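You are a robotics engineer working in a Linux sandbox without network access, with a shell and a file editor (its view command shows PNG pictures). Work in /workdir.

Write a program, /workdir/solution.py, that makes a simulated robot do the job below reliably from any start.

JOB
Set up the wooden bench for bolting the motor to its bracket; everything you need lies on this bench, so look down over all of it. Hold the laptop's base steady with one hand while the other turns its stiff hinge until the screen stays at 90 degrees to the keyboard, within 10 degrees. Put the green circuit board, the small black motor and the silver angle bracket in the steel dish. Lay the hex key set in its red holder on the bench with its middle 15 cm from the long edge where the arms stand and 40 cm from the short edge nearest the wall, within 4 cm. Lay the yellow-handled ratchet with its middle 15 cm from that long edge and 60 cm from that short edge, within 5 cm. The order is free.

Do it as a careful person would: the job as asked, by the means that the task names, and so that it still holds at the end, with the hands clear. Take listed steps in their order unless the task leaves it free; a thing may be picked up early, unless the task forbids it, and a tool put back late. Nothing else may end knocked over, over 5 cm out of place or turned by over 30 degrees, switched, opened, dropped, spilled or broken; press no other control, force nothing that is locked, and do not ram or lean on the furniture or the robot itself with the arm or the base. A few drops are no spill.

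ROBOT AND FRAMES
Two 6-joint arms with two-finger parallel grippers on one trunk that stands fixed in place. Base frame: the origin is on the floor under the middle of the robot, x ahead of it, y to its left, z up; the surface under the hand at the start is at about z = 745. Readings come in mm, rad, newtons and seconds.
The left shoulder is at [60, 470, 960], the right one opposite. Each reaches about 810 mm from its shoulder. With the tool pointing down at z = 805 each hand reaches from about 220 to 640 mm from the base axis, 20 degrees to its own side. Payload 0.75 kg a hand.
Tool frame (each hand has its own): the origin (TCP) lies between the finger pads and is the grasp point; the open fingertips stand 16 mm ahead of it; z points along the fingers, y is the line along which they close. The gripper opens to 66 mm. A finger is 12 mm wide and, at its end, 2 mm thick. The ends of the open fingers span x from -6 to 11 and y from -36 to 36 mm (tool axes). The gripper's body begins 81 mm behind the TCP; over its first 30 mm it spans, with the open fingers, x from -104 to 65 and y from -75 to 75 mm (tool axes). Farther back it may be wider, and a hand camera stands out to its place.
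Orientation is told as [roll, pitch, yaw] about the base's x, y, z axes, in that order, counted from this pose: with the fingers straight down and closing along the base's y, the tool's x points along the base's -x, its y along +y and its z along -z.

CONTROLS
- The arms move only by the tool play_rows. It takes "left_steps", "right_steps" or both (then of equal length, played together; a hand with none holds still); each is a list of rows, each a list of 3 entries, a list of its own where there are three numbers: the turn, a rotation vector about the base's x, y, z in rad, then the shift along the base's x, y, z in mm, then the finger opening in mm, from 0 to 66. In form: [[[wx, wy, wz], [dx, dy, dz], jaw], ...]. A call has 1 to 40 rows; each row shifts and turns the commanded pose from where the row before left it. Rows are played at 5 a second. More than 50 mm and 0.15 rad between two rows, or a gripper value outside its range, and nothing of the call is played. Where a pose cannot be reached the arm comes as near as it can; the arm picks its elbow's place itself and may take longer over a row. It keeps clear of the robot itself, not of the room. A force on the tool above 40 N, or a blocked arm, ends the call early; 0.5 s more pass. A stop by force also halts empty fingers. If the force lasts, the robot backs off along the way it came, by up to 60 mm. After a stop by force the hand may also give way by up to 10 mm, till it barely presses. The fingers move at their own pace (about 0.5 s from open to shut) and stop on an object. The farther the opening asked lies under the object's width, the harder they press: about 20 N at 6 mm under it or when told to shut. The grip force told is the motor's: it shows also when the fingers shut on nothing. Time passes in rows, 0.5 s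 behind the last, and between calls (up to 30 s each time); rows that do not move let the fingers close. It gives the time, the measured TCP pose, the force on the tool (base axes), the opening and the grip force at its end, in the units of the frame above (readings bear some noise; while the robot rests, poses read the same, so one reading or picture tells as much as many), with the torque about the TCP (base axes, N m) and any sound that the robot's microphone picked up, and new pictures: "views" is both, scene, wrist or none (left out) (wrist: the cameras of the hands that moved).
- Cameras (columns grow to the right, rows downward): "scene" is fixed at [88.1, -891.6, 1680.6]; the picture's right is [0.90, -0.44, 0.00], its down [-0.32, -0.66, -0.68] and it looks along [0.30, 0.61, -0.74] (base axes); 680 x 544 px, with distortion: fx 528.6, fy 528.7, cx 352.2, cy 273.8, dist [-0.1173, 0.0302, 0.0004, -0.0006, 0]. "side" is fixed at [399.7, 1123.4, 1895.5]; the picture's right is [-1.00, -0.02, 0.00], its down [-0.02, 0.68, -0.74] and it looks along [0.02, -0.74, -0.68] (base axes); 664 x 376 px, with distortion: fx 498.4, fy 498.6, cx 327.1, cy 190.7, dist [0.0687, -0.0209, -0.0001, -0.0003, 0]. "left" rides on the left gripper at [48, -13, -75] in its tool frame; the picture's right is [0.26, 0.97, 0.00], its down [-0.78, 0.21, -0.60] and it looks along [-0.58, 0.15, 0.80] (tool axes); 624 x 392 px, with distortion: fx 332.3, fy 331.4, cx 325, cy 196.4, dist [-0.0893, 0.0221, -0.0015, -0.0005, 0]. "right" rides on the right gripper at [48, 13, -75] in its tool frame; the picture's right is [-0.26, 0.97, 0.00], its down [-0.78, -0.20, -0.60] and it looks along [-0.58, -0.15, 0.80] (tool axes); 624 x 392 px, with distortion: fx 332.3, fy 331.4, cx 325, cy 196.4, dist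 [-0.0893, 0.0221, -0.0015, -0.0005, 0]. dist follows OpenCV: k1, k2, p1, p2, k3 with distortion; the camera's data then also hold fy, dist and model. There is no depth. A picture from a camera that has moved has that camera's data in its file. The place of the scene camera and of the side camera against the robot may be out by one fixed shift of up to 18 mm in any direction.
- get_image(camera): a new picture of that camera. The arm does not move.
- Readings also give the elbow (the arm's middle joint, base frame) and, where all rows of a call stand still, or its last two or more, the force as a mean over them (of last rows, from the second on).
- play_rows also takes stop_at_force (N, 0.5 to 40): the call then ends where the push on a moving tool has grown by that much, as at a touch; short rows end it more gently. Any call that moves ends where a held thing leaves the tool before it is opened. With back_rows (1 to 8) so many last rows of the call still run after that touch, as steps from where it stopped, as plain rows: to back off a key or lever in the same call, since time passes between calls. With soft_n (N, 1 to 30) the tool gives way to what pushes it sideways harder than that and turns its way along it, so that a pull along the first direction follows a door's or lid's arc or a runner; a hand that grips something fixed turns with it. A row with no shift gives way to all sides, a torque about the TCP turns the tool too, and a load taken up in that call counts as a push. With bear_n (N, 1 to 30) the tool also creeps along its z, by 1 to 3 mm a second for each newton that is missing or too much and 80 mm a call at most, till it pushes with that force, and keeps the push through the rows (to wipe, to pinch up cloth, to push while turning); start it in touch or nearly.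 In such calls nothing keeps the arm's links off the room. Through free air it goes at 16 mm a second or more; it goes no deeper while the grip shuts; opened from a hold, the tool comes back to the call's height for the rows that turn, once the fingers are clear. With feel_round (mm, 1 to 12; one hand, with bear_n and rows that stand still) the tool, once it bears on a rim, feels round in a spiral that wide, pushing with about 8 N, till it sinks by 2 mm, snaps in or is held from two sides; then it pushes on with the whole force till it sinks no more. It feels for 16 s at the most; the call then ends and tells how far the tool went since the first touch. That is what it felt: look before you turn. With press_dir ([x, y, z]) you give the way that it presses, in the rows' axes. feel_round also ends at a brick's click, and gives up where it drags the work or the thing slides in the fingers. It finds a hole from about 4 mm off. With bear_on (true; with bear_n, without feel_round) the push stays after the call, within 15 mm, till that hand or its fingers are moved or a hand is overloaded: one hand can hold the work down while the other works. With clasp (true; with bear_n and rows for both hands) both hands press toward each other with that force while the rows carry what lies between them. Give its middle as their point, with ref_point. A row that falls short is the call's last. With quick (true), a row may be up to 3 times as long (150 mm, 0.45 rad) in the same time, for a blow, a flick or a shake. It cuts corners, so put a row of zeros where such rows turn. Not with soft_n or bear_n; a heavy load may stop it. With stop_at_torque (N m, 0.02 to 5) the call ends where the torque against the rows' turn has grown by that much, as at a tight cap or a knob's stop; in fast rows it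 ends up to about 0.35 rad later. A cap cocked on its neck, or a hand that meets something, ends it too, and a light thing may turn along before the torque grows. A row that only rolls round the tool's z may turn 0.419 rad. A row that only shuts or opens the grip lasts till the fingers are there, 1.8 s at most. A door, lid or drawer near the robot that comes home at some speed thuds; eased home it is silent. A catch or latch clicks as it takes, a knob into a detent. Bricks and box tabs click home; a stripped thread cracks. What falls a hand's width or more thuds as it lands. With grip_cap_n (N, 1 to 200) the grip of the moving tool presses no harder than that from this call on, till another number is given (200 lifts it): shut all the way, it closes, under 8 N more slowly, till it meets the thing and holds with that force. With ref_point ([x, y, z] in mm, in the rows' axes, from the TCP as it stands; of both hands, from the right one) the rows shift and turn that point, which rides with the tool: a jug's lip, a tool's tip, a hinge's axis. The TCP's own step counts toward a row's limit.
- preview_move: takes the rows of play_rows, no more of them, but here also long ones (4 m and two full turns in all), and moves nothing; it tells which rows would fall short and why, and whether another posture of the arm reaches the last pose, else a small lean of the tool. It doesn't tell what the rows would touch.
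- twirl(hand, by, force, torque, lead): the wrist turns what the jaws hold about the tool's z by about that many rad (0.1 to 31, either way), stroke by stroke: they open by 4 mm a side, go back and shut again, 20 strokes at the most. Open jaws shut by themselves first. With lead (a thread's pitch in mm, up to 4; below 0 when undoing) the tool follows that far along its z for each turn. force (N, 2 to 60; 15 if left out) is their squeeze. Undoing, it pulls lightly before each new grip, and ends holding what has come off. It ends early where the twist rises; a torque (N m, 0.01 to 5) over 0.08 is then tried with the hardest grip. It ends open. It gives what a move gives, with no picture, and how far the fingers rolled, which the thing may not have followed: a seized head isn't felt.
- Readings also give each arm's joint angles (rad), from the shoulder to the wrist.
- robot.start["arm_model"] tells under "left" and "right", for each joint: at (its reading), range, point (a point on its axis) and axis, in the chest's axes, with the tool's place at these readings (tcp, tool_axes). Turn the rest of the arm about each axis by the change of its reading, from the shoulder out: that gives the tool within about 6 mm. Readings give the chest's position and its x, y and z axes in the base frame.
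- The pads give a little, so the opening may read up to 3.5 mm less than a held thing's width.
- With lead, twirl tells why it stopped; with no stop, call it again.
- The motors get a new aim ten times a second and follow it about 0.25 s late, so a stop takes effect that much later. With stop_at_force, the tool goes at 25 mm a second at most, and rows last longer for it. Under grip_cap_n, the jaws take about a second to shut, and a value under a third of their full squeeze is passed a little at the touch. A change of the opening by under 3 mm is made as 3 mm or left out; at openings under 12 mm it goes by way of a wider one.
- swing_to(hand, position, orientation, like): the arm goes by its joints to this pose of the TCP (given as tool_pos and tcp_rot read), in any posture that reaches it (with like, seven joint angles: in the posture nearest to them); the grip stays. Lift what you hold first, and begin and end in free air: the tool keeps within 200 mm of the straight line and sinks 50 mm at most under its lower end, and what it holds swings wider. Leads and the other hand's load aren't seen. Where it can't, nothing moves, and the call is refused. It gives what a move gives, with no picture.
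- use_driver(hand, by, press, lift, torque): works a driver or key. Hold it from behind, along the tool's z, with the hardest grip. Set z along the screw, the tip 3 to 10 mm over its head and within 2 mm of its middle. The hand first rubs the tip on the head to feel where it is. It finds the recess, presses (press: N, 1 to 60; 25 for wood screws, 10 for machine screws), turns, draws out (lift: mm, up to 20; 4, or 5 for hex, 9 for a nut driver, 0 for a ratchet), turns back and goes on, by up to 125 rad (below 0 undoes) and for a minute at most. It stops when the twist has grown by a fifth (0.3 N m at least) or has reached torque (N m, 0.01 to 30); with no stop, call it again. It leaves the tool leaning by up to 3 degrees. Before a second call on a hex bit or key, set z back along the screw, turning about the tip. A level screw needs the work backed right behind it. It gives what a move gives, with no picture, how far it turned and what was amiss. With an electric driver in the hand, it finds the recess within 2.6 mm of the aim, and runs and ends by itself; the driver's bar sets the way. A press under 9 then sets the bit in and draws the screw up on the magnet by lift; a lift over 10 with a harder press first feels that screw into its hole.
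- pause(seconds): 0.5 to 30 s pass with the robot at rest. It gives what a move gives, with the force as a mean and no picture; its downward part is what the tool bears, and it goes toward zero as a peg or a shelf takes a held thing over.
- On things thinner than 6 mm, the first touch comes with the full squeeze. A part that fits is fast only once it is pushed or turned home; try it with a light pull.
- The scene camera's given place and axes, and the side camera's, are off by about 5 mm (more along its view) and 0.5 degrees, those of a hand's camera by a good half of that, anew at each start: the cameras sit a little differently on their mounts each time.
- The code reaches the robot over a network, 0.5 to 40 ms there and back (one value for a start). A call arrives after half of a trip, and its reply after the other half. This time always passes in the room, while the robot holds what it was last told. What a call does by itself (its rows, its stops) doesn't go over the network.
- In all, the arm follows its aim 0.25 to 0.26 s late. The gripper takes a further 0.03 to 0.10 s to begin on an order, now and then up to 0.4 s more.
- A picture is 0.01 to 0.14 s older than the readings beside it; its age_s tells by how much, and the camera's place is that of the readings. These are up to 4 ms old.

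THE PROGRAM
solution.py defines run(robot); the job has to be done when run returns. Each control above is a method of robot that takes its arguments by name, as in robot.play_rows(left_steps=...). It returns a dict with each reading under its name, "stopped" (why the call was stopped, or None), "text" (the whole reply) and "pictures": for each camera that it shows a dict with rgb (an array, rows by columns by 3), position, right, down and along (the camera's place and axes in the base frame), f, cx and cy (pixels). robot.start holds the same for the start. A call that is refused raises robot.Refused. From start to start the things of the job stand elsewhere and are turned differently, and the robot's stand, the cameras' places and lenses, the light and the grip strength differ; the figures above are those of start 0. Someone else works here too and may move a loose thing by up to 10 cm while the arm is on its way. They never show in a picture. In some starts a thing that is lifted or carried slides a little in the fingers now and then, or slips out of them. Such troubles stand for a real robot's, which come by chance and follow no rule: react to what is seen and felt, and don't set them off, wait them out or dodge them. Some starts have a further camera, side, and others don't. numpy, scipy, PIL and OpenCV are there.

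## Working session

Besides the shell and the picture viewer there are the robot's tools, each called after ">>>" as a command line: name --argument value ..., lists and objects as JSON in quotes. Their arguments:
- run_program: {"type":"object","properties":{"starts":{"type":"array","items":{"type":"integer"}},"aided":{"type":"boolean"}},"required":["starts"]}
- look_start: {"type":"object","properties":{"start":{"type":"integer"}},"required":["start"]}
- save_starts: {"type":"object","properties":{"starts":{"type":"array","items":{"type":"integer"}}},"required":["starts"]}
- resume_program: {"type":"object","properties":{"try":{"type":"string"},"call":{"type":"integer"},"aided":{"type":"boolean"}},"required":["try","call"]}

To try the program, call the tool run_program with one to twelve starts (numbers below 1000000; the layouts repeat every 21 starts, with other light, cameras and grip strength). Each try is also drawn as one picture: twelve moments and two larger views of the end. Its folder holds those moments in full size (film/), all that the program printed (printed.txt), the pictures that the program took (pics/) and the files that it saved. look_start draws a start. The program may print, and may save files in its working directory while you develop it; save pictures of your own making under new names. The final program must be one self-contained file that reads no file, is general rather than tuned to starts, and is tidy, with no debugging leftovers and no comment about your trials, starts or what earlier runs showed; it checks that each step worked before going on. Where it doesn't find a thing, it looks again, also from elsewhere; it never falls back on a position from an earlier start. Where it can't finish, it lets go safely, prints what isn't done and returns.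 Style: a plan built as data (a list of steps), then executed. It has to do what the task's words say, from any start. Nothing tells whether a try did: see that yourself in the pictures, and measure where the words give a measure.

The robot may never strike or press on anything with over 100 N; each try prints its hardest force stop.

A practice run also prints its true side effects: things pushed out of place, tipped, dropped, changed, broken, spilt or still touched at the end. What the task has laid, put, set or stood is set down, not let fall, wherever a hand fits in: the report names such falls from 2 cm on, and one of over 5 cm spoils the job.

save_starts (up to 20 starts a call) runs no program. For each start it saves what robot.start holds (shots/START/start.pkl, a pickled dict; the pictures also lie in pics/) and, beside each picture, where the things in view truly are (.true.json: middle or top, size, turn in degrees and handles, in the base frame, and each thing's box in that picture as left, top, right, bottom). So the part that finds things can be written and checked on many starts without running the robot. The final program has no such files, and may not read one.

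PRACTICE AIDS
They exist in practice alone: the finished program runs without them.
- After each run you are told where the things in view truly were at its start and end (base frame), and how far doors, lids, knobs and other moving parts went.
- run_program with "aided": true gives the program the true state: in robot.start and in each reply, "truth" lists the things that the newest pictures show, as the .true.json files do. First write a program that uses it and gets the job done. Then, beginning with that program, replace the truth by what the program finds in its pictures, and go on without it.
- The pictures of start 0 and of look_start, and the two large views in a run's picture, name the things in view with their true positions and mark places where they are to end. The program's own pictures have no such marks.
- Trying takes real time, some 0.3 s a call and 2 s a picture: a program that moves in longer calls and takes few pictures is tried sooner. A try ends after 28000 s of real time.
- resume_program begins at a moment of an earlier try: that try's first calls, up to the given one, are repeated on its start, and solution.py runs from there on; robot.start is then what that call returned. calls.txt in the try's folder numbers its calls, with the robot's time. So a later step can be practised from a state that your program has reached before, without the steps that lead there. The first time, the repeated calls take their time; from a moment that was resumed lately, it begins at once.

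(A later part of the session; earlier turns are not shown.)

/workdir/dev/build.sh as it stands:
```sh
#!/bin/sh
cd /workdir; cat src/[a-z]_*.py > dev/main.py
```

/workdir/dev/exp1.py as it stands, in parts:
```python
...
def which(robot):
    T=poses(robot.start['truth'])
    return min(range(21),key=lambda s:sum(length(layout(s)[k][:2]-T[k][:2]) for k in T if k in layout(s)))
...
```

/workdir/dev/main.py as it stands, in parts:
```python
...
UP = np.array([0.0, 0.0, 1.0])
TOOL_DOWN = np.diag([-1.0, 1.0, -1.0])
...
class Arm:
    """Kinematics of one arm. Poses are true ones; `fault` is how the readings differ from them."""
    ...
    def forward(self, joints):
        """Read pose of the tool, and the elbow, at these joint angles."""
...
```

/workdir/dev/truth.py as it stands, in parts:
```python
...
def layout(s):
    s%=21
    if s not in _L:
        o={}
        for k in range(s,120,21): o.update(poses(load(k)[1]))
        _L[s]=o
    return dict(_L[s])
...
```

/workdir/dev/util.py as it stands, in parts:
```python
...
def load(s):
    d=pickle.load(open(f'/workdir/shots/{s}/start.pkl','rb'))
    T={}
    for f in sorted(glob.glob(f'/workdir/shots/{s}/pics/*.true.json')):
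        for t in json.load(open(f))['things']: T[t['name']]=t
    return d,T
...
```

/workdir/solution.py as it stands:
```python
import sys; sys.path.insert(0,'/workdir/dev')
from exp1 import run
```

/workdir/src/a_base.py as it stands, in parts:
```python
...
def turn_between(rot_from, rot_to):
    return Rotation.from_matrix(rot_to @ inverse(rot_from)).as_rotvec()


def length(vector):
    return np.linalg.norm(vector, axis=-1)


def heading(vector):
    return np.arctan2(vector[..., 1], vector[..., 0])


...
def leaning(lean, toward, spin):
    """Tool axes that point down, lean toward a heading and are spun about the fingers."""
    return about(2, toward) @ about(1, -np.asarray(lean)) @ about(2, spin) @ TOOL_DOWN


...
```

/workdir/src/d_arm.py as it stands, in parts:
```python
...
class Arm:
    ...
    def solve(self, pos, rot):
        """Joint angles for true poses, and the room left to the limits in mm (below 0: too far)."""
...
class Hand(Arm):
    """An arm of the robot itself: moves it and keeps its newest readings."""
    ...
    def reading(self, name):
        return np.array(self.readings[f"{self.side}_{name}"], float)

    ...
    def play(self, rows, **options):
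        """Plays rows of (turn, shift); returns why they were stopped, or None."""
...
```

```bash
cd /workdir; cat src/e_lid.py; cat dev/exp1.py; cat dev/truth.py; cat dev/util.py
```

```text
# ------------------------------------------------------------------ planning the laptop

LAPTOP_HALF, DECK = np.array([178.5, 125.0]), 19.0
HINGE = np.array([0.0, -119.0, 23.0])
LID_LENGTH, LID_HALF_THICK = 240.0, 3.5
UPRIGHT = np.pi / 2
PLATFORM = solid((-240, -612, 770), (182, 612, 835))
BENCH_TOP = solid((-500, -1500, 0), (1500, 1500, BENCH_Z))
# Bare places on the palm rest, clear of the keys, the touchpad and the power button.
PALM_REST = grid((-152, -120, -85, 112, 150), (48, 66, 90))


def frame(pose):
    """Origin and axes of a thing that stands on the bench at (x, y, yaw)."""
    return np.array([pose[0], pose[1], BENCH_Z]), about(2, pose[2])


def lid_frame(laptop, angle):
    """Origin and axes of the lid: x along the hinge, y up the lid, z out of its back."""
    origin, axes = frame(laptop)
    return origin + axes @ HINGE, axes @ about(0, angle)


def lid_solid(laptop, angle):
    return solid((-LAPTOP_HALF[0], -4, -LID_HALF_THICK), (LAPTOP_HALF[0], LID_LENGTH, LID_HALF_THICK),
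                 *lid_frame(laptop, angle))


def base_solid(laptop):
    return solid((*-LAPTOP_HALF, 0), (*LAPTOP_HALF, DECK), *frame(laptop))


def lid_contact(arm, laptop, angles, spot, rot, face):
    """TCP places at which the shut fingers just touch the lid's back (face 1) or front (-1)."""
    hinge, axes = lid_frame(laptop, angles)
    pos = hinge + rotate(axes, spot) - FINGERTIP * rot[..., 2]
    fingers = arm.tool_balls(SHUT)[:FINGER_BALLS]
    local = ((pos - hinge)[..., None, :] + fingers[:, :3] @ inverse(rot)) @ axes
    beside = np.hypot((np.abs(local[..., 0]) - LAPTOP_HALF[0]).clip(0),
                      (local[..., 1] - LID_LENGTH).clip(0))
    depth = np.sqrt((fingers[:, 3] ** 2 - beside ** 2).clip(0)) + LID_HALF_THICK - face * local[..., 2]
    back_off = np.where(beside < fingers[:, 3], depth, 0).max(-1)
    return pos + face * back_off[..., None] * axes[..., 2], back_off


def best_first(merit, count):
    order = np.argsort(-merit)[:count]
    return order[np.isfinite(merit[order])]


def hold_options(arm, laptop, sweep, solids):
    """Ways (merit, pos, rot, joints) to press on the palm rest, clear of the turning lid."""
    spot, lean, toward, spin = grid(range(len(PALM_REST)), rad([0, 15, 28, 38, 46, 53]),
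                                    rad(np.arange(-75, 76, 25)), rad([0, 45, -45, 90, -90])).T
    origin, axes = frame(laptop)
    place = PALM_REST[spot.astype(int)]
    tip = origin + np.c_[place, np.full(len(place), DECK + 2)] @ axes.T
    rot = leaning(lean, heading(tip - arm.shoulder) + toward, spin)
    pos = tip - FINGERTIP * rot[..., 2]
    joints, slack = arm.solve(pos[:, None] + np.outer([-8, 0, 50], UP), rot[:, None])
    inset = np.minimum((LAPTOP_HALF - np.abs(place)).min(1), place[:, 1] - 23)
    merit = 0.5 * slack.min(1).clip(max=25) + 0.5 * inset.clip(max=40) - 12 * lean - 2 * np.abs(spin)
    ok = slack.min(1) > 2
    gap = arm.clearance(joints[ok, 1:], SHUT, solids + [lid_solid(laptop, a) for a in sweep]).min(1)
    palm = arm.gaps(joints[ok, 1], SHUT, [base_solid(laptop), BENCH_TOP])[:, FINGER_BALLS:].min(1)
    gap = np.minimum(gap, palm + 12)
    merit[~ok] = -np.inf
    merit[ok] += np.where(gap > 0, gap.clip(max=35), -np.inf)
    return [(merit[i], pos[i], rot[i], joints[i, 1]) for i in best_first(merit, 60)]


def push_options(arm, laptop, sweep, face, solids):
    """Ways (merit, spot, rot, joints) to push the lid through the sweep near its top edge."""
    along, lean, toward, spin = grid(np.linspace(-155, 155, 7), rad([0, 20, 35, 50, 65, 80]),
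                                     rad(np.arange(-90, 91, 22.5)), rad([0, 90, -90, 165])).T
    spot = np.c_[along, np.full(len(along), LID_LENGTH - 30), np.zeros(len(along))]
    hinge, axes = lid_frame(laptop, np.mean(sweep))
    rot = leaning(lean, heading(hinge + spot @ axes.T - arm.shoulder) + toward, spin)
    angles = np.r_[sweep[0] + face * 0.16, sweep]
    pos, back_off = lid_contact(arm, laptop, angles, spot[:, None], rot[:, None], face)
    joints, slack = arm.solve(pos, rot[:, None])
    merit = 0.5 * slack.min(1).clip(max=25) - 0.7 * back_off[:, 1:].max(1) - 2 * np.abs(spin)
    ok = (slack.min(1) > 2) & (back_off[:, 1:].max(1) < 28)
    gap = arm.clearance(joints[ok], SHUT, solids + [base_solid(laptop), BENCH_TOP]).min(1)
    for k, angle in enumerate(np.r_[sweep[0], sweep]):
        gaps = arm.gaps(joints[ok, k], SHUT, [lid_solid(laptop, angle)])
        gap = np.minimum(gap, gaps[:, FINGER_BALLS if k else 0:].min(1) + 8)
    merit[~ok] = -np.inf
    merit[ok] += np.where(gap > 8, gap.clip(max=35), -np.inf)
    return [(merit[i], spot[i], rot[i], joints[i]) for i in best_first(merit, 120)]


def plan_lid(arms, laptop, solids):
    """Chooses which hand holds the base and where, and where the other pushes the lid."""
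    face = 1 if laptop[3] > UPRIGHT else -1
    sweep = np.linspace(laptop[3], UPRIGHT - face * rad(3), 5)
    best, best_merit = None, -np.inf
    for holder, pusher in (arms, arms[::-1]):
        pushes = push_options(pusher, laptop, sweep, face, solids)
        if not pushes:
            continue
        push_merit = np.array([push[0] for push in pushes])
        middles, radii = pusher.balls(np.array([push[3] for push in pushes]), SHUT)
        for merit, pos, rot, joints in hold_options(holder, laptop, sweep, solids):
            if merit + push_merit[0] + 30 <= best_merit:
                break
            gap = (distance(middles, holder.as_solids(joints, SHUT)) - radii).min((1, 2))
            total = merit + push_merit + np.where(gap > 5, gap.clip(max=30), -np.inf)
            if total.max() > best_merit:
                _, spot, push_rot, _ = pushes[total.argmax()]
                best, best_merit = (holder, pos, rot, pusher, spot, push_rot, face), total.max()
    if best is None:
        raise Trouble("no way to reach the laptop with both hands")
    return best


from truth import *; from main import *; import pickle
np.set_printoptions(precision=1,suppress=True,linewidth=200)
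def which(robot):
    T=poses(robot.start['truth'])
    return min(range(21),key=lambda s:sum(length(layout(s)[k][:2]-T[k][:2]) for k in T if k in layout(s)))
def run(robot):
    P=layout(which(robot)); rd=dict(robot.start); H=[Hand(robot,'left',rd),Hand(robot,'right',rd)]
    so=[PLATFORM]+[solid((-a/2,-b/2,0),(a/2,b/2,c),*frame(P[n])) for n,(a,b,c) in SIZE.items()]
    lap=P['laptop']; allso=so+[BENCH_TOP,base_solid(lap),lid_solid(lap,lap[3])]
    oth=lambda h:[o for o in H if o is not h][0]
    env=lambda h:allso+oth(h).as_solids(oth(h).joints,oth(h).width)
    def st(tag,h):
        print(tag,h.side,rd['time'],'pos',h.pose[0],'F',h.reading('force'),'otherF',oth(h).reading('force'),oth(h).pose[0],'lap',[(t['centre'],t.get('now'),t.get('yaw'),t.get('tilt')) for t in rd.get('truth',[]) if t['name'] in('laptop','laptop lid')])
    for h in H: h.travel(h.parked,env(h)); print(h.joints,h.parked)
    robot.get_image(camera='scene'); robot.get_image(camera='side')
    h,pos,rot,p,spot,pr,face=plan_lid(H,lap,so)
    h.jaw=p.jaw=SHUT
    h.go(pos+50*UP,rot,env(h)); h.settle(pos+50*UP,rot); h.rest(views='both'); st('above',h)
    h.line(pos+10*UP,rot); st('near',h)
    print(h.rest(8,bear_n=10,press_dir=[0,0,-1],bear_on=True,views='both')); print(rd['text'][:1500]); st('pressed',h); print(pos)
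    angs=np.r_[lap[3]+.16,np.linspace(lap[3],rad(90),9)]
    pp,_=lid_contact(p,lap,angs,spot,pr,1)
    p.go(pp[0],pr,env(p)); p.settle(pp[0],pr); p.rest(views='both'); st('behind',p)
    for a,x in zip(angs[1:],pp[1:]):
        p.line(x,pr,step=6,views='scene'); st('push %.0f'%np.degrees(a),p); print('   off',p.pose[0]-x)
    p.line(lid_contact(p,lap,np.array([rad(100)]),spot,pr,1)[0][0],pr,views='both'); st('back',p)
    robot.pause(seconds=3); p.rest(views='scene'); st('later',p)
    h.line(pos+50*UP,rot,views='scene'); st('up',h)
import numpy as np, sys; sys.path.insert(0,'/workdir/dev')
from util import load
NAMES={'board':'driver board','motor':'stepper motor','bracket':'angle bracket','keys':'hex key set','ratchet':'ratchet','dish':'steel parts dish','laptop':'laptop','bench':'packing bench'}
def poses(T):
    if isinstance(T,list): T={t['name']:t for t in T}
    o={}
    for k,n in NAMES.items():
        if n in T:
            t=T[n]; c=t.get('centre') or t['top']; o[k]=np.array([c[0],c[1],np.radians(t['yaw'])])
    if 'laptop' in o and 'laptop lid' in T: o['laptop']=np.r_[o['laptop'],np.radians(T['laptop lid']['now'])]
    return o
_L={}
def layout(s):
    s%=21
    if s not in _L:
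        o={}
        for k in range(s,120,21): o.update(poses(load(k)[1]))
        _L[s]=o
    return dict(_L[s])
SIZE={'board':(70,50,18),'motor':(35,35,58),'bracket':(50,40,30),'keys':(105,36,28),'ratchet':(199,34,32),'dish':(135,135,43)}
import cv2,json,glob,pickle,numpy as np
def load(s):
    d=pickle.load(open(f'/workdir/shots/{s}/start.pkl','rb'))
    T={}
    for f in sorted(glob.glob(f'/workdir/shots/{s}/pics/*.true.json')):
        for t in json.load(open(f))['things']: T[t['name']]=t
    return d,T
def loadpic(png):
    p=json.load(open(png[:-4]+'.json'))
    p={k:(np.array(v,float) if isinstance(v,list) else v) for k,v in p.items()}
    p['rgb']=cv2.imread(png)[:,:,::-1].copy()
    return p
def proj(p,X):
    X=np.asarray(X,float)-p['position']
    z=X@p['along']; x=X@p['right']/z; y=X@p['down']/z
    k1,k2,p1,p2,k3=p['dist']; r=x*x+y*y; c=1+k1*r+k2*r*r+k3*r**3
    xd=x*c+2*p1*x*y+p2*(r+2*x*x); yd=y*c+p1*(r+2*y*y)+2*p2*x*y
    return np.stack([p['f']*xd+p['cx'],p['fy']*yd+p['cy']],-1)
def ortho(p,z=745,x0=50,x1=1000,y0=-800,y1=800,res=2.):
    # image: up = +x, left = +y
    xs=np.arange(x1,x0,-res); ys=np.arange(y1,y0,-res)
    X=np.stack(list(np.meshgrid(xs,ys,indexing='ij'))+[np.full((len(xs),len(ys)),z)],-1)
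    uv=proj(p,X).astype(np.float32)
    return cv2.remap(p['rgb'],uv[...,0],uv[...,1],cv2.INTER_CUBIC)
```

```bash
cd /workdir; cat dev/rapid.py; cat dev/mont.py; cat dev/t8.py; python3 - <<'E'
import json
d=json.load(open('shots/4/pics/000_scene.true.json'))
for t in d['things']: print(t)
E
ls runs; ls runs/011_start4/pics | head -50
```

```text
"analysis tool: edge fit of camera poses against true things"
import sys; sys.path.insert(0,'/workdir/dev')
from util import *; from kin import *
from scipy.ndimage import map_coordinates
def boxpart(lo,hi,R=np.eye(3),t=np.zeros(3)):
    lo,hi=np.array(lo,float),np.array(hi,float); return (R@((lo+hi)/2)+t,R,(hi-lo)/2)
GEO={'driver board':[((-35,-25,0),(35,25,1.6)),((-14,-14,1.6),(14,14,17.6))],
 'angle bracket':[((-25,-20,0),(25,20,3))],
 'stepper motor':[((-17.5,-17.5,0),(17.5,17.5,36))],
 'hex key set':[((-52,-18,0),(52,18,28))],
 'laptop':[((-178.5,-125,0),(178.5,125,19))]}
def world(T,GEO=GEO):
    parts=[];circ=[]
    for n,t in T.items():
        if n in GEO:
            for lo,hi in GEO[n]: parts.append(boxpart(lo,hi,Rz(np.radians(t['yaw'])),np.array(t['centre'][:2]+[745.]))+(n,))
        if n=='packing bench': parts.append(boxpart((-525,-325,-30),(525,325,0),Rz(np.radians(t['yaw'])),np.array(t['top']))+(n,))
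        if n=='steel parts dish': circ.append((np.array(t['centre'][:2]+[787.]),70.5))
    if 'laptop lid' in T:
        t=T['laptop lid']; R=Rz(np.radians(T['laptop']['yaw']))@Rx(np.radians(t['now']))
        parts.append(boxpart((-178.5,0,-3),(178.5,240,3),R,np.array(t['pivot']))+('lid',))
    return parts,circ
def blocked(P,C,parts):
    hit=np.zeros(len(P),bool); D=C-P; D/=np.linalg.norm(D,axis=1)[:,None]
    for c,R,h,*_ in parts:
        o=(P+D*.3-c)@R; d=D@R; d[np.abs(d)<1e-9]=1e-9
        a,b=(-(h-.1)-o)/d,((h-.1)-o)/d
        hit|=np.minimum(a,b).max(1).clip(0)<np.maximum(a,b).min(1)
    return hit
def edges(parts,circ,p,skip=()):
    P=[];D=[]
    for c,R,h,n in parts:
        if n in skip: continue
        for ax in range(3):
            for i in(-1,1):
                for j in(-1,1):
                    s=np.roll([0,i,j],ax); dist=np.linalg.norm(c-p['position']); k=int(np.clip(2*h[ax]*p['f']/dist/5,0,40))
                    if k<1: continue
                    t=((np.arange(k)+.5)/k*2-1)*h[ax]
                    P.append(c+R@(s*h)+t[:,None]*R[:,ax]); D.append(np.tile(R[:,ax],(k,1)))
    for c,r in circ:
        a=np.arange(60)/60*2*np.pi; P.append(c+r*np.stack([np.cos(a),np.sin(a),0*a],1)); D.append(np.stack([-np.sin(a),np.cos(a),0*a],1))
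    P,D=np.vstack(P),np.vstack(D); ok=~blocked(P,p['position'],parts)
    v=P-p['position']; ok&=v@p['along']>.6*np.linalg.norm(v,axis=1)
    return P[ok],D[ok]
def moved(p,x,piv):
    D=Rot.from_rotvec(x[:3]).as_matrix(); q=dict(p)
    for a in('right','down','along'): q[a]=D@p[a]
    q['position']=piv+D@(p['position']-piv)+x[3:]; return q
def fingermask(p,h):
    m=np.zeros(p['rgb'].shape[:2],np.uint8)
    for poly in([(0,85),(222,85),(222,135),(60,392),(0,392)],[(432,135),(624,235),(624,392),(455,392),(408,175)]):
        poly=np.array(poly); 
        if h=='right': poly[:,0]=652-poly[:,0]; poly[:,1]+=5; poly[poly[:,0]<40,0]=0
        cv2.fillPoly(m,[poly],1)
    return cv2.dilate(m,np.ones((15,15)))
def fitcam(p,T,piv,x0=np.zeros(6),mask=None,ws=(24,18,14,10,8,6,4,4,3,3),sig=np.array([.06]*3+[8]*3),GEO=GEO,extra=[]):
    im=cv2.GaussianBlur(np.sqrt(p['rgb'].astype(np.float32)),(0,0),.8); parts,circ=world(T,GEO); parts+=extra; x=np.array(x0,float); H,W=im.shape[:2]
    for w in ws:
        q=moved(p,x,piv); P,D=edges(parts,circ,q,('hex key set',)); uv=proj(q,P); t=proj(q,P+D*.5)-uv; t/=np.linalg.norm(t,axis=1)[:,None]; n=t[:,::-1]*[1,-1]
        ok=(uv[:,0]>3)&(uv[:,0]<W-4)&(uv[:,1]>3)&(uv[:,1]<H-4)
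        if mask is not None: ok&=mask[uv[:,1].astype(int).clip(0,H-1),uv[:,0].astype(int).clip(0,W-1)]==0
        P,uv,n=P[ok],uv[ok],n[ok]
        if len(P)<10: return x,0,np.eye(6)*1e4
        s=np.arange(-w-1,w+1.1,.5); S=(uv[:,None]+s[None,:,None]*n[:,None]).astype(np.float32)
        pr=cv2.remap(im,S[...,0],S[...,1],cv2.INTER_LINEAR,borderMode=cv2.BORDER_REPLICATE)
        g=np.linalg.norm(pr[:,4:]-pr[:,:-4],axis=2); s=s[2:-2]
        pk=np.zeros_like(g); pk[:,1:-1]=np.where((g[:,1:-1]>=g[:,2:])&(g[:,1:-1]>=g[:,:-2]),g[:,1:-1],0)
        k=(np.sqrt(pk)*np.exp(-.5*(s/w*1.2)**2)).argmax(1); G=pk[np.arange(len(k)),k]; tgt=uv+s[k][:,None]*n; wt=np.clip((G-.5)/1.5,0,1)
        for it in range(3):
            f=lambda x:((proj(moved(p,x,piv),P)-tgt)*n).sum(1)
            r=f(x); J=np.stack([(f(x+np.eye(6)[i]*sig*.01)-r)/(sig[i]*.01) for i in range(6)],1)
            ww=wt/(1+(r/(w/4))**2)/4
            A=J.T@(J*ww[:,None])+np.diag(1/sig**2); x=x-np.linalg.solve(A,J.T@(ww*r)+x/sig**2)
    return x,(wt*(np.abs(f(x))<1.2)).sum()/len(P),np.linalg.inv(A)
def show(p,T,GEO=GEO,k=1,extra=[]):
    im=cv2.resize(p['rgb'][:,:,::-1],None,fx=k,fy=k,interpolation=cv2.INTER_CUBIC); parts,circ=world(T,GEO)
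    for u in proj(p,edges(parts+extra,circ,p)[0]):
        if np.abs(u).max()<2000: cv2.circle(im,(int((u[0]+.5)*k),int((u[1]+.5)*k)),1,(255,0,255),-1)
    return im
import cv2,sys,numpy as np
def mont(files,cols,out,w=None,labels=None):
    ims=[cv2.imread(f) if isinstance(f,str) else f for f in files]
    w=w or ims[0].shape[1]
    h=int(ims[0].shape[0]*w/ims[0].shape[1])
    ims=[cv2.resize(i,(w,h),interpolation=cv2.INTER_AREA) for i in ims]
    for k,i in enumerate(ims):
        l=labels[k] if labels else (files[k][-28:] if isinstance(files[k],str) else str(k))
        cv2.putText(i,l,(3,12),0,0.4,(0,255,255),1)
    while len(ims)%cols: ims.append(np.zeros_like(ims[0]))
    cv2.imwrite(out,np.vstack([np.hstack(ims[r:r+cols]) for r in range(0,len(ims),cols)]))
if __name__=='__main__':
    mont(sys.argv[4:],int(sys.argv[2]),sys.argv[1],int(sys.argv[3]))
from rapid import *
cams=pickle.load(open('dev/cams4.pkl','rb')); d,T=load(4)
def view(p,t,z,hx,hy,res,grid):
    R=Rz(np.radians(t['yaw'])); u=np.arange(-hx,hx,res); v=np.arange(hy,-hy,-res)
    X=np.array(t['centre'][:2]+[745.+z])+u[None,:,None]*R[:,0]+v[:,None,None]*R[:,1]
    uv=proj(p,X).astype(np.float32); im=cv2.remap(p['rgb'],uv[...,0],uv[...,1],cv2.INTER_CUBIC)
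    im=(255*(im/255.)**.7).astype(np.uint8)[:,:,::-1].copy(); o=im.copy()
    for a in range(-(hx//grid)*grid,hx,grid): c=int((a+hx)/res); cv2.line(o,(c,0),(c,2000),(255,255,0)); cv2.putText(im,str(a),(c-8,10),0,.33,(255,0,0))
    for a in range(-(hy//grid)*grid,hy,grid): c=int((hy-a)/res); cv2.line(o,(0,c),(2000,c),(255,255,0)); cv2.putText(im,str(a),(0,c+3),0,.33,(255,0,0))
    C=R.T@(p['position']-np.array(t['centre'][:2]+[745.])); cv2.putText(im,f'z={z} cam {C.astype(int)}',(30,im.shape[0]-5),0,.45,(0,0,255))
    return cv2.addWeighted(im,.75,o,.25,0)
def sheet(ims,W=1900):
    out=np.zeros((3000,W,3),np.uint8); x=y=h=0
    for i in ims:
        if x+i.shape[1]>W: x=0;y+=h;h=0
        out[y:y+i.shape[0],x:x+i.shape[1]]=i; x+=i.shape[1]+4; h=max(h,i.shape[0]+4)
    return out[:y+h]
if __name__=='__main__':
  B=T['driver board']
  ims=[view(cams[17],T['laptop'],19,200,145,.42,20),view(cams[6],T['steel parts dish'],3,90,90,.3,10),
  view(cams[1],B,1.6,50,40,.22,10),view(cams[1],B,17.6,50,40,.22,10),view(cams[1],B,12,50,40,.22,10),view(cams[11],T['angle bracket'],3,45,40,.22,10),
  view(cams[3],T['hex key set'],26,70,35,.22,10),view(cams[12],T['ratchet'],14,115,35,.25,10),view(cams[15],T['ratchet'],14,115,35,.25,10),view(cams[13],T['stepper motor'],36,35,35,.25,10),view(cams[11],T['angle bracket'],30,45,35,.25,10)]
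  cv2.imwrite('dev/m.png',sheet(ims))
{'name': 'laptop', 'centre': [669.0, -113.0, 754.0], 'size': [357.0, 250.0, 19.0], 'yaw': -8.0, 'tilt': 0, 'foot_top_z': [745.0, 764.0], 'box': [196, 297, 349, 463]}
{'name': 'laptop lid', 'centre': [641.0, -308.0, 857.0], 'handles': [[630.0, -384.0, 947.0]], 'moves': 'turns', 'axis': [0.99, -0.14, 0.0], 'pivot': [652.0, -231.0, 768.0], 'now': 130.3, 'shut_open': [0.0, 135.0], 'box': [119, 246, 275, 409]}
{'name': 'driver board', 'centre': [370.0, 81.0, 754.0], 'size': [70.0, 50.0, 18.0], 'yaw': -39.0, 'tilt': 0, 'foot_top_z': [745.0, 763.0], 'box': [370, 294, 401, 321]}
{'name': 'steel parts dish', 'centre': [548.0, 253.0, 767.0], 'size': [144.0, 140.0, 43.0], 'yaw': 147.0, 'tilt': 0, 'foot_top_z': [745.0, 788.0], 'box': [391, 364, 449, 424]}
{'name': 'stepper motor', 'centre': [375.0, -264.0, 774.0], 'size': [35.0, 35.0, 58.0], 'yaw': -124.0, 'tilt': 0, 'foot_top_z': [745.0, 803.0], 'box': [263, 246, 282, 266]}
{'name': 'angle bracket', 'centre': [390.0, -163.0, 760.0], 'size': [50.0, 40.0, 30.0], 'yaw': 70.0, 'tilt': 0, 'foot_top_z': [745.0, 775.0], 'box': [292, 264, 315, 288]}
{'name': 'hex key set', 'centre': [230.0, 274.0, 759.0], 'size': [105.0, 36.0, 28.0], 'yaw': -74.0, 'tilt': 0, 'foot_top_z': [745.0, 773.0], 'box': [451, 280, 492, 300]}
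{'name': 'packing bench', 'top': [525.0, -75.0, 745.0], 'size': [1000.0, 600.0], 'yaw': -90.0}
{'name': 'ratchet', 'centre': [391.0, -413.0, 761.0], 'size': [199.0, 34.0, 32.0], 'yaw': 38.0, 'tilt': 0, 'foot_top_z': [745.0, 777.0], 'handles': [[349.0, -446.0, 757.0]], 'box': [214, 208, 231, 260]}
003_start17
004_start9
005_start0
006_start4
011_start13
011_start2
011_start4
000_left.json
000_left.png
000_right.json
000_right.png
000_scene.json
000_scene.png
000_side.json
000_side.png
004_scene.json
004_scene.png
005_side.json
005_side.png
012_left.json
012_left.png
012_scene.json
012_scene.png
014_left.json
014_left.png
014_scene.json
014_scene.png
021_right.json
021_right.png
021_scene.json
021_scene.png
022_scene.json
022_scene.png
023_scene.json
023_scene.png
024_scene.json
024_scene.png
025_scene.json
025_scene.png
026_scene.json
026_scene.png
027_scene.json
027_scene.png
028_scene.json
028_scene.png
029_scene.json
029_scene.png
030_scene.json
030_scene.png
031_right.json
031_right.png
031_scene.json
031_scene.png
033_scene.json
033_scene.png
034_scene.json
034_scene.png
```

View /workdir/start0/pics/000_scene.png

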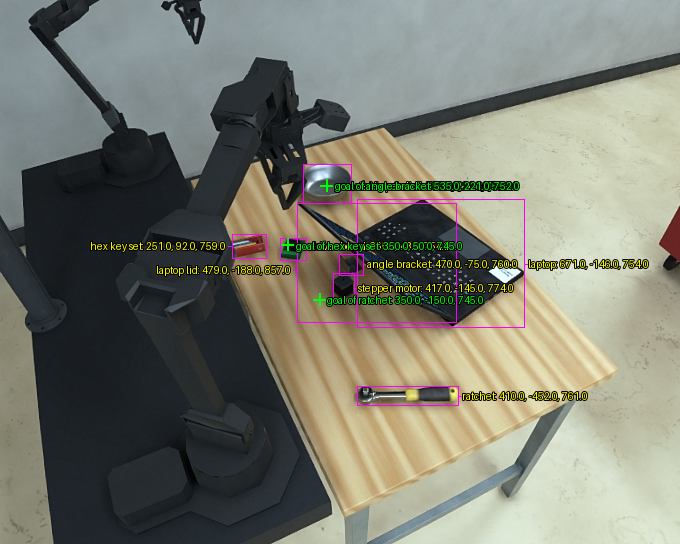

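```bash
cd /workdir; python3 - <<'E'
import sys; sys.path.insert(0,'dev')
import cv2,numpy as np
rows=[]
for s in (4,2,13):
    a=cv2.imread(f'runs/011_start{s}/pics/004_scene.png'); b=cv2.imread(f'runs/011_start{s}/pics/005_side.png')
    c=np.zeros((544+376,680,3),np.uint8); c[:544]=a; c[544:,:664]=b; rows.append(c)
cv2.imwrite('dev/m.png',np.hstack(rows))
E
```

```text
(no output)
```

View /workdir/dev/m.png

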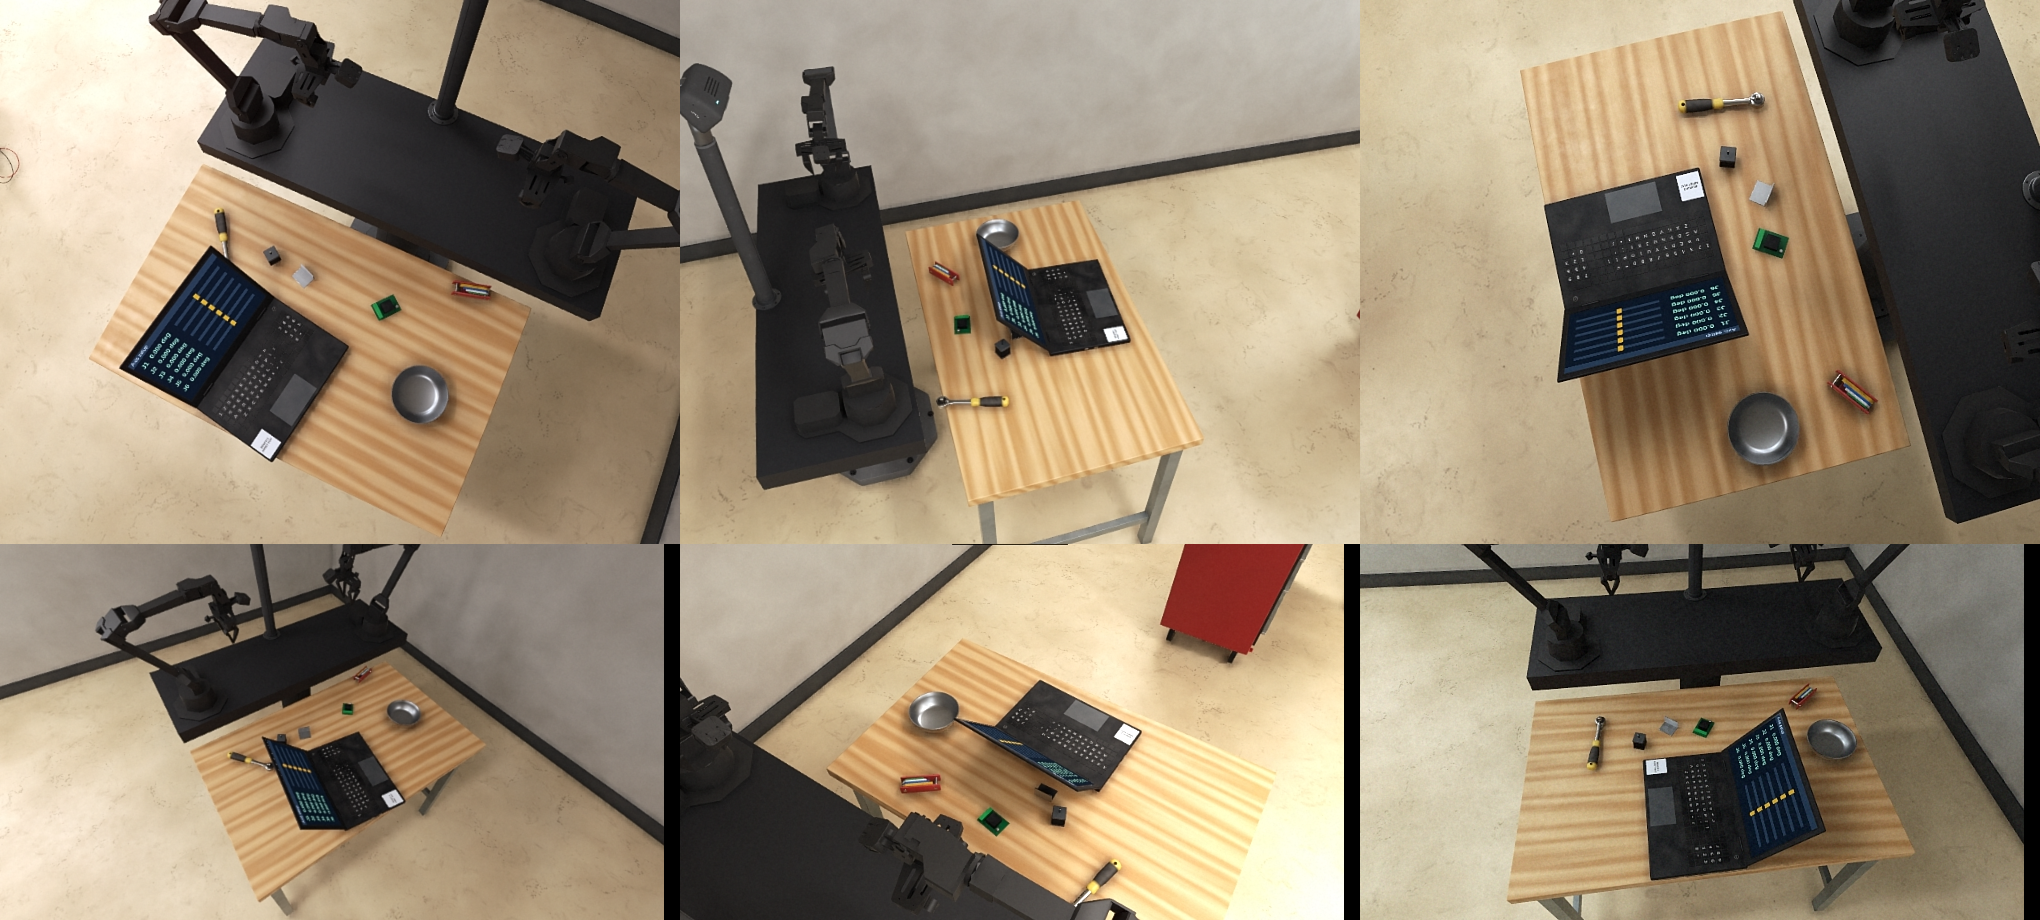

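```bash
cd /workdir; cat > dev/exp2.py <<'E'
from truth import *; from main import *; import pickle
from exp1 import which
def run(robot):
    P=layout(which(robot)); rd=dict(robot.start); H=[Hand(robot,'left',rd),Hand(robot,'right',rd)]
    log=[]
    for h in H:
        aim=list(h.read_pose)
        def to(pos,rot,step=12,tag=''):
            tw=turn_between(aim[1],rot); n=int(max(length(pos-aim[0])/step,length(tw)/.1))+1
            s=h.play([(tw/n,(pos-aim[0])/n)]*n+[(np.zeros(3),np.zeros(3))]); aim[:]=pos,rot
            log.append((h.side,tag,pos,rot,h.solve(pos,rot)[0],h.joints,h.read_pose,h.reading('force'),s,rd['time']))
        y=1 if h.side=='left' else -1
        for (x,yy,lean) in ((300,330,0),(290,160,0),(380,420,.3)) if h.side=='right' else ((300,330,0),(500,330,.3),(600,400,.6)):
            p=np.array([x,yy*y,930.]); r=leaning(lean,heading(p-h.shoulder),0.4)
            to(p+100*UP,r,30,'far'); to(p,r,20,'down')
            for d in [(0,0,-10)]*2+[(0,0,4)]*5+[(0,0,-4)]*5+[(4,0,0)]*4+[(-4,0,0)]*4+[(0,4,0)]*4+[(0,-4,0)]*4+[(0,0,0)]:
                to(aim[0]+d,r,12,str(d))
            to(p+100*UP,r,30,'up')
        to(np.array([150,400*y,1100.]),TOOL_DOWN,30,'end')
    pickle.dump(log,open('log.pkl','wb'))
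E
echo "import sys; sys.path.insert(0,'/workdir/dev')
from exp2 import run" > solution.py; sh dev/build.sh; python3 -c "
import sys; sys.path.insert(0,'dev')
from truth import *
for s in (4,5,6,7,8): print(s,{k:v.round(1).tolist() for k,v in layout(s).items() if k in('laptop','dish')})"
```

```text
4 {'dish': [548.0, 253.0, 2.6], 'laptop': [669.0, -113.0, -0.1, 2.3]}
5 {'dish': [513.0, 389.0, -1.6], 'laptop': [665.0, 128.0, -0.2, 2.3]}
6 {'dish': [481.0, 279.0, 0.0], 'laptop': [606.0, -140.0, -1.6, 2.3]}
7 {'dish': [538.0, 217.0, -2.2], 'laptop': [630.0, -130.0, -1.6, 2.3]}
8 {'dish': [430.0, 197.0, -0.2], 'laptop': [702.0, -234.0, -1.6, 2.3]}
```

>>> run_program --starts '[4]' --aided true

```text
start 4: the program ran to its end; ended at 205 s after 194 calls; force stops 0; side effects: none; picture: runs/012_start4/film.png
truly, at the start (base frame, mm): laptop middle [669.0, -113.0, 754.0], turned -8.0 degrees; laptop lid middle [641.0, -308.0, 857.0], turned to 130.3 degrees (shut 0.0, open 135.0); driver board middle [370.0, 81.0, 754.0], turned -39.0 degrees; steel parts dish middle [548.0, 253.0, 767.0], turned 147.0 degrees; stepper motor middle [375.0, -264.0, 774.0], turned -124.0 degrees; angle bracket middle [390.0, -163.0, 760.0], turned 70.0 degrees; hex key set middle [230.0, 274.0, 759.0], turned -74.0 degrees; packing bench top [525.0, -75.0, 745.0], turned -90.0 degrees; ratchet middle [391.0, -413.0, 761.0], turned 38.0 degrees
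truly, at the end (base frame, mm): laptop middle [669.0, -113.0, 754.0], turned -8.0 degrees; laptop lid middle [641.0, -308.0, 857.0], turned to 130.3 degrees (shut 0.0, open 135.0); driver board middle [370.0, 81.0, 754.0], turned -39.0 degrees; steel parts dish middle [548.0, 253.0, 767.0], turned 147.0 degrees; stepper motor middle [375.0, -264.0, 774.0], turned -124.0 degrees; angle bracket middle [390.0, -163.0, 760.0], turned 70.0 degrees; hex key set middle [230.0, 274.0, 759.0], turned -74.0 degrees; packing bench top [525.0, -75.0, 745.0], turned -90.0 degrees; ratchet middle [391.0, -413.0, 761.0], turned 38.0 degrees
truly, parts that move: laptop lid turns from 0 (shut) to 135 (open) degrees: 130.3 at the start, 130.3 to 130.3 on the way, 130.3 at the end; laptop power button slides from 0 (shut) to 2 (open) mm: -0 at the start, -0 to -0 on the way, -0 at the end
```

```bash
cd /workdir; python3 - <<'E'
import sys; sys.path.insert(0,'dev')
import pickle,numpy as np
from main import *
np.set_printoptions(precision=1,suppress=True,linewidth=200,floatmode='fixed')
L=pickle.load(open('runs/012_start4/log.pkl','rb'))
for i,(side,tag,pos,rot,qa,q,(p,r),F,s,t) in enumerate(L):
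    if 64<=i<96 or i<32: print(f'{tag:12}',p-pos,np.degrees(turn_between(rot,r)),'lag mrad',(qa-q)*1000,F)
E
```

```text
far          [-1.2  0.1  2.7] [ 0.1 -0.4  0.1] lag mrad [-3.9  6.0  2.2  3.0 -4.6 -5.0] [1.8 0.5 6.6]
down         [-0.5 -0.2  3.2] [ 0.1 -0.4  0.1] lag mrad [-3.9  7.6  3.4  3.0 -6.4 -5.0] [ 0.8 -0.3  6.4]
(0, 0, -10)  [-0.5 -0.1  2.7] [-0.1 -0.4  0.1] lag mrad [-3.9  8.6  2.3  3.0 -4.3 -5.0] [1.2 0.2 5.8]
(0, 0, -10)  [-1.3 -0.4  3.3] [ 0.1 -0.4  0.1] lag mrad [-5.9 10.0  0.2  3.0 -6.6 -8.0] [1.2 1.2 6.6]
(0, 0, 4)    [-1.9  0.1 -0.9] [ 0.0 -0.2  0.1] lag mrad [-5.9  2.5 -7.3  3.0  4.4 -8.0] [-2.7  0.9  0.2]
(0, 0, 4)    [-3.6  1.0 -4.7] [0.4 0.2 0.1] lag mrad [ -5.9  -4.8 -14.9   5.0   9.2  -8.0] [ 0.3 -0.3 -6.0]
(0, 0, 4)    [-4.3  1.4 -6.5] [0.8 0.8 0.1] lag mrad [ -5.9  -9.9 -13.6   5.0   5.1  -8.0] [ 0.4  0.1 -7.7]
(0, 0, 4)    [-3.9  1.3 -7.2] [0.8 0.8 0.1] lag mrad [ -5.9 -13.7 -12.5   5.0   6.9  -8.0] [ 0.5 -0.2 -8.0]
(0, 0, 4)    [-4.8  1.7 -7.8] [0.8 0.8 0.1] lag mrad [ -5.9 -11.4 -17.6   5.0   9.6  -8.0] [ 1.1 -0.2 -9.4]
(0, 0, -4)   [-3.4  0.9 -3.8] [0.6 0.5 0.1] lag mrad [-5.9 -4.7 -9.5  5.0  1.9 -8.0] [ 2.6 -2.2 -0.9]
(0, 0, -4)   [-2.0  0.0 -0.8] [ 0.3 -0.2  0.0] lag mrad [-5.9  2.1 -4.6  5.0  1.1 -8.0] [ 4.5 -3.5  2.8]
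(0, 0, -4)   [-2.5  0.4  0.9] [ 0.2 -0.3  0.0] lag mrad [-5.9  9.2 -5.9  5.0  0.2 -8.0] [ 3.7 -1.7  4.2]
(0, 0, -4)   [-1.5 -0.1  2.9] [-0.1 -0.7  0.0] lag mrad [-5.9 14.5 -5.3  5.0 -0.6 -8.0] [ 1.0 -0.1  6.6]
(0, 0, -4)   [-0.9 -0.4  2.6] [-0.1 -0.6  0.0] lag mrad [-5.9 12.0 -0.8  5.0 -1.6 -8.0] [ 0.9 -0.8  5.9]
(4, 0, 0)    [-4.7  0.8 -0.2] [ 0.3 -0.1  0.0] lag mrad [-10.1  11.9 -12.7   5.0   1.4 -12.2] [-8.0  3.6  0.2]
(4, 0, 0)    [-5.7  1.4 -0.6] [ 0.3 -0.0  0.0] lag mrad [-10.1  13.7 -18.6   5.0   2.5 -12.2] [-9.9  4.2  0.1]
(4, 0, 0)    [-5.1  1.5 -0.3] [ 0.1 -0.2  0.1] lag mrad [ -7.9  14.5 -17.7   5.0   3.7 -12.0] [-9.7  3.7 -1.7]
(4, 0, 0)    [-5.6  1.5 -0.6] [ 0.1 -0.2  0.1] lag mrad [ -7.6  14.4 -19.9   5.0   5.1 -11.6] [-8.9  5.3 -1.2]
(-4, 0, 0)   [-1.6  1.4 -0.5] [ 0.1 -0.2  0.1] lag mrad [-0.9  3.5 -7.7  5.0  3.7 -5.0] [ 4.3 -1.7  1.4]
(-4, 0, 0)   [-0.6  1.0 -2.3] [0.4 0.1 0.0] lag mrad [-1.1 -5.3 -2.6  5.0  2.5 -3.2] [ 9.6 -4.3 -0.7]
(-4, 0, 0)   [-2.0  0.8 -3.8] [0.6 0.6 0.0] lag mrad [ -4.1 -11.1  -4.7   5.0   1.4  -7.2] [11.1 -5.1 -2.4]
(-4, 0, 0)   [-2.4  1.2 -4.4] [0.7 0.6 0.0] lag mrad [ -3.9 -11.0  -4.8   5.0   1.4  -7.0] [10.6 -5.5 -0.9]
(0, 4, 0)    [-2.7  0.3 -4.0] [0.6 0.6 0.0] lag mrad [ -8.5 -10.3  -5.1   5.0   0.9 -10.5] [10.5 -7.9 -0.5]
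(0, 4, 0)    [-3.1  0.6 -4.6] [0.7 0.6 0.1] lag mrad [ -8.2  -9.4  -7.5   5.0   0.5 -11.2] [10.0 -6.6 -1.0]
(0, 4, 0)    [-3.5  1.0 -4.5] [0.7 0.6 0.0] lag mrad [-6.0 -8.5 -9.0  5.0  2.1 -8.1] [ 8.6 -5.3 -2.2]
(0, 4, 0)    [-2.7  0.1 -4.1] [0.6 0.6 0.0] lag mrad [ -8.1 -11.4  -4.8   5.0   1.8 -11.2] [ 8.5 -5.6 -0.8]
(0, -4, 0)   [-3.5  2.0 -4.2] [0.6 0.6 0.0] lag mrad [ -4.0  -5.5 -11.0   5.0   2.1  -5.1] [ 1.5 -0.7 -3.5]
(0, -4, 0)   [-3.6  2.8 -3.2] [0.6 0.3 0.1] lag mrad [ -1.2   0.6 -14.5   5.0   2.5  -4.2] [-3.3  3.8 -5.4]
(0, -4, 0)   [-3.6  3.1 -1.5] [0.4 0.0 0.0] lag mrad [ -1.5   6.7 -14.1   5.0   2.9  -3.5] [-5.5  3.5 -4.7]
(0, -4, 0)   [-3.8  2.7 -0.3] [ 0.1 -0.2  0.1] lag mrad [ -2.9  13.0 -14.8   5.0   3.4  -5.0] [-7.2  5.1 -2.7]
(0, 0, 0)    [-3.4  2.4  0.0] [ 0.1 -0.2  0.1] lag mrad [ -2.9  13.0 -13.8   5.0   3.4  -5.0] [-8.1  5.9 -2.7]
up           [-1.0  0.2 -5.7] [0.8 0.7 0.1] lag mrad [ -3.9 -13.0  -7.8   5.0   2.4  -5.0] [ 1.0  0.4 -7.8]
far          [-4.6 -0.6 -7.0] [0.5 0.8 0.1] lag mrad [ -5.1   2.4 -21.2  10.0   3.4  -8.0] [-15.6   1.5  -2.8]
down         [-3.1  0.3 -0.8] [0.3 0.0 0.1] lag mrad [ -4.1   5.1 -13.4  14.0   4.9 -12.0] [2.5 0.0 5.2]
(0, 0, -10)  [-2.8 -0.1 -0.8] [ 0.1 -0.0  0.0] lag mrad [ -2.1   5.4 -13.2   9.0   7.4  -8.0] [ 1.9 -1.9  6.1]
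(0, 0, -10)  [-2.6  0.0 -0.6] [ 0.1 -0.1  0.1] lag mrad [ -2.1   5.4 -12.1   9.0   7.2  -8.0] [2.1 0.9 5.6]
(0, 0, 4)    [-3.0  0.1 -5.1] [0.1 0.1 0.1] lag mrad [ -2.1  -0.7 -19.2   9.0  16.5  -8.0] [-0.8 -0.4  1.1]
(0, 0, 4)    [ -5.5   0.4 -10.5] [0.2 0.9 0.0] lag mrad [ -2.1  -6.7 -22.5   9.0  13.8  -8.0] [-7.5  0.5 -2.0]
(0, 0, 4)    [ -5.8   0.5 -13.8] [0.3 1.2 0.2] lag mrad [ -2.1 -12.6 -23.9   9.0  15.1  -8.0] [-7.7  0.0 -4.5]
(0, 0, 4)    [ -6.6   0.6 -17.9] [0.3 1.6 0.1] lag mrad [ -2.1 -18.3 -26.6   9.0  17.5  -8.0] [-5.9  0.7 -6.0]
(0, 0, 4)    [ -6.5   0.6 -20.6] [0.3 1.9 0.1] lag mrad [ -2.1 -22.9 -27.4   9.0  16.9  -8.0] [-3.1  1.1 -6.2]
(0, 0, -4)   [ -5.6   0.5 -16.2] [0.4 1.5 0.1] lag mrad [ -2.1 -17.3 -21.6   9.0  10.5  -8.0] [ 0.1 -0.7 -0.8]
(0, 0, -4)   [ -4.2   0.3 -10.9] [0.3 1.0 0.2] lag mrad [ -2.1 -11.6 -15.9   9.0   8.1  -8.0] [0.4 0.2 0.5]
(0, 0, -4)   [-2.4  0.2 -5.9] [0.2 0.4 0.2] lag mrad [ -2.1  -5.7 -10.5   9.0   6.8  -8.0] [ 3.8 -0.2  3.7]
(0, 0, -4)   [-1.6 -0.2 -2.0] [ 0.1 -0.0  0.2] lag mrad [-2.1 -0.7 -8.2  9.0  6.5 -8.0] [ 2.6 -0.1  5.6]
(0, 0, -4)   [-1.7 -0.1 -1.8] [ 0.2 -0.1  0.2] lag mrad [-2.1  0.4 -8.1  9.0  9.2 -8.0] [2.8 0.0 5.4]
(4, 0, 0)    [-4.5 -0.1 -5.8] [0.2 0.3 0.1] lag mrad [ -3.3  -1.1 -19.9  10.4  14.6 -10.2] [-14.4   0.7  -0.4]
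(4, 0, 0)    [-4.7 -0.5 -5.5] [0.2 0.3 0.0] lag mrad [ -4.4   0.5 -21.9   9.8  13.0 -11.4] [-14.8   0.9   1.0]
(4, 0, 0)    [-4.4 -0.3 -5.5] [0.2 0.3 0.0] lag mrad [ -3.6   0.2 -20.2   9.1  12.6  -9.4] [-14.0   0.8  -0.5]
(4, 0, 0)    [-3.6 -0.3 -5.6] [0.2 0.3 0.0] lag mrad [ -2.7  -2.1 -16.7   8.3  11.4  -8.4] [-15.8   1.3   0.4]
(-4, 0, 0)   [-1.5  0.1 -8.3] [0.2 0.7 0.0] lag mrad [ -1.6 -13.8  -4.2   7.1   5.6  -6.4] [ 7.2 -0.6  2.9]
(-4, 0, 0)   [ -2.8   0.8 -15.2] [0.4 1.4 0.2] lag mrad [ -0.4 -25.5  -5.9   7.8   5.0  -7.4] [12.4 -0.8 -0.1]
(-4, 0, 0)   [ -2.9   1.4 -21.0] [0.4 2.0 0.2] lag mrad [  0.7 -37.1  -4.9   6.4   5.6  -7.2] [16.2 -0.6 -2.5]
(-4, 0, 0)   [ -3.2   1.8 -20.7] [0.4 2.0 0.2] lag mrad [  1.9 -36.6  -5.1   7.0   4.2  -7.0] [16.6 -1.4 -3.5]
(0, 4, 0)    [ -4.0  -0.2 -19.7] [0.4 2.0 0.1] lag mrad [ -4.3 -33.0  -7.7  11.3   4.4 -10.6] [16.2 -3.3 -2.7]
(0, 4, 0)    [ -4.1  -0.2 -20.1] [0.3 2.0 0.1] lag mrad [ -2.5 -32.3  -9.6   8.6   5.7  -9.2] [16.6 -3.2 -2.2]
(0, 4, 0)    [ -4.0  -1.2 -20.4] [0.3 1.9 0.0] lag mrad [ -4.7 -33.6  -8.6  10.9   7.1 -13.0] [16.9 -2.0 -2.5]
(0, 4, 0)    [ -4.1  -0.7 -20.5] [0.3 1.9 0.0] lag mrad [ -4.0 -32.7  -8.8   8.3   6.8  -9.7] [16.7 -2.6 -3.5]
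(0, -4, 0)   [ -4.5   1.0 -20.5] [0.2 1.9 0.2] lag mrad [  0.3 -31.6 -10.6   5.9   9.1  -6.0] [12.5  0.1 -3.8]
(0, -4, 0)   [ -4.9   1.1 -20.3] [0.3 1.9 0.2] lag mrad [  0.5 -30.3 -14.6   5.6   9.7  -5.2] [13.0 -0.9 -4.0]
(0, -4, 0)   [ -5.4   1.6 -20.1] [0.3 1.9 0.2] lag mrad [  0.7 -29.0 -16.7   6.3  10.4  -6.6] [ 6.2  0.0 -5.3]
(0, -4, 0)   [ -5.5   1.5 -19.7] [0.4 1.8 0.2] lag mrad [ -0.1 -26.6 -17.1   7.0  11.2  -8.0] [ 1.1  0.7 -4.9]
(0, 0, 0)    [ -5.3   1.1 -19.3] [0.4 1.8 0.2] lag mrad [ -0.1 -26.6 -17.1   9.0  11.2 -10.0] [-0.9  2.4 -6.5]
up           [ -1.3   0.3 -24.1] [0.4 2.2 0.4] lag mrad [ -2.1 -30.6 -23.2   7.0  13.4  -8.0] [-0.5  0.0 -8.6]
```

```bash
cd /workdir; python3 - <<'E'
import sys; sys.path.insert(0,'dev')
import pickle,numpy as np
from main import *
np.set_printoptions(precision=1,suppress=True,linewidth=200,floatmode='fixed')
L=pickle.load(open('runs/012_start4/log.pkl','rb'))
for side in('left','right'):
    S=[l for l in L if l[0]==side][:-1]; h=Arm(side)
    for k in range(3):
        B=S[32*k:32*k+32]; lag=np.array([(l[4]-l[5])*1000 for l in B]); q=B[2][5]; p,r,e=h.forward(q); w=p-199.8*r[:,2]
        print(side,'reach',length((p-h.shoulder)[:2]).round(),'wrist',length((w-h.shoulder)[:2]).round(),'elbow',length((e-h.shoulder)[:2]).round(),'half',np.ptp(lag,axis=0)/2,'mid',(lag.max(0)+lag.min(0))/2)
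E
```

```text
left reach 278.0 wrist 277.0 elbow 13.0 half [ 4.6 14.1 11.6  1.0  8.1  4.5] mid [-5.5  0.4 -8.2  4.0  1.5 -7.7]
left reach 460.0 wrist 401.0 elbow 129.0 half [ 3.8 18.2  9.4  3.5  6.3  4.0] mid [ -2.7 -11.6 -12.7   6.3   5.5  -5.7]
left reach 542.0 wrist 429.0 elbow 162.0 half [ 3.5 21.2 11.6  4.2  7.0  3.9] mid [ -1.6 -15.8 -15.8   9.8  10.4  -9.1]
right reach 278.0 wrist 278.0 elbow 13.0 half [ 4.5 17.2 15.5  2.5  9.0 10.0] mid [ 12.6  -2.8   2.7 -11.5 -15.6  18.0]
right reach 384.0 wrist 385.0 elbow 110.0 half [ 4.0 20.7 11.6  1.0  7.2  8.0] mid [  7.5  -8.6  -5.9 -13.0  -8.8  13.0]
right reach 323.0 wrist 264.0 elbow 4.0 half [ 5.3 18.3 10.5  7.0  8.4 11.5] mid [ 13.3  -2.9  -4.5 -19.0  -9.6  30.5]
```

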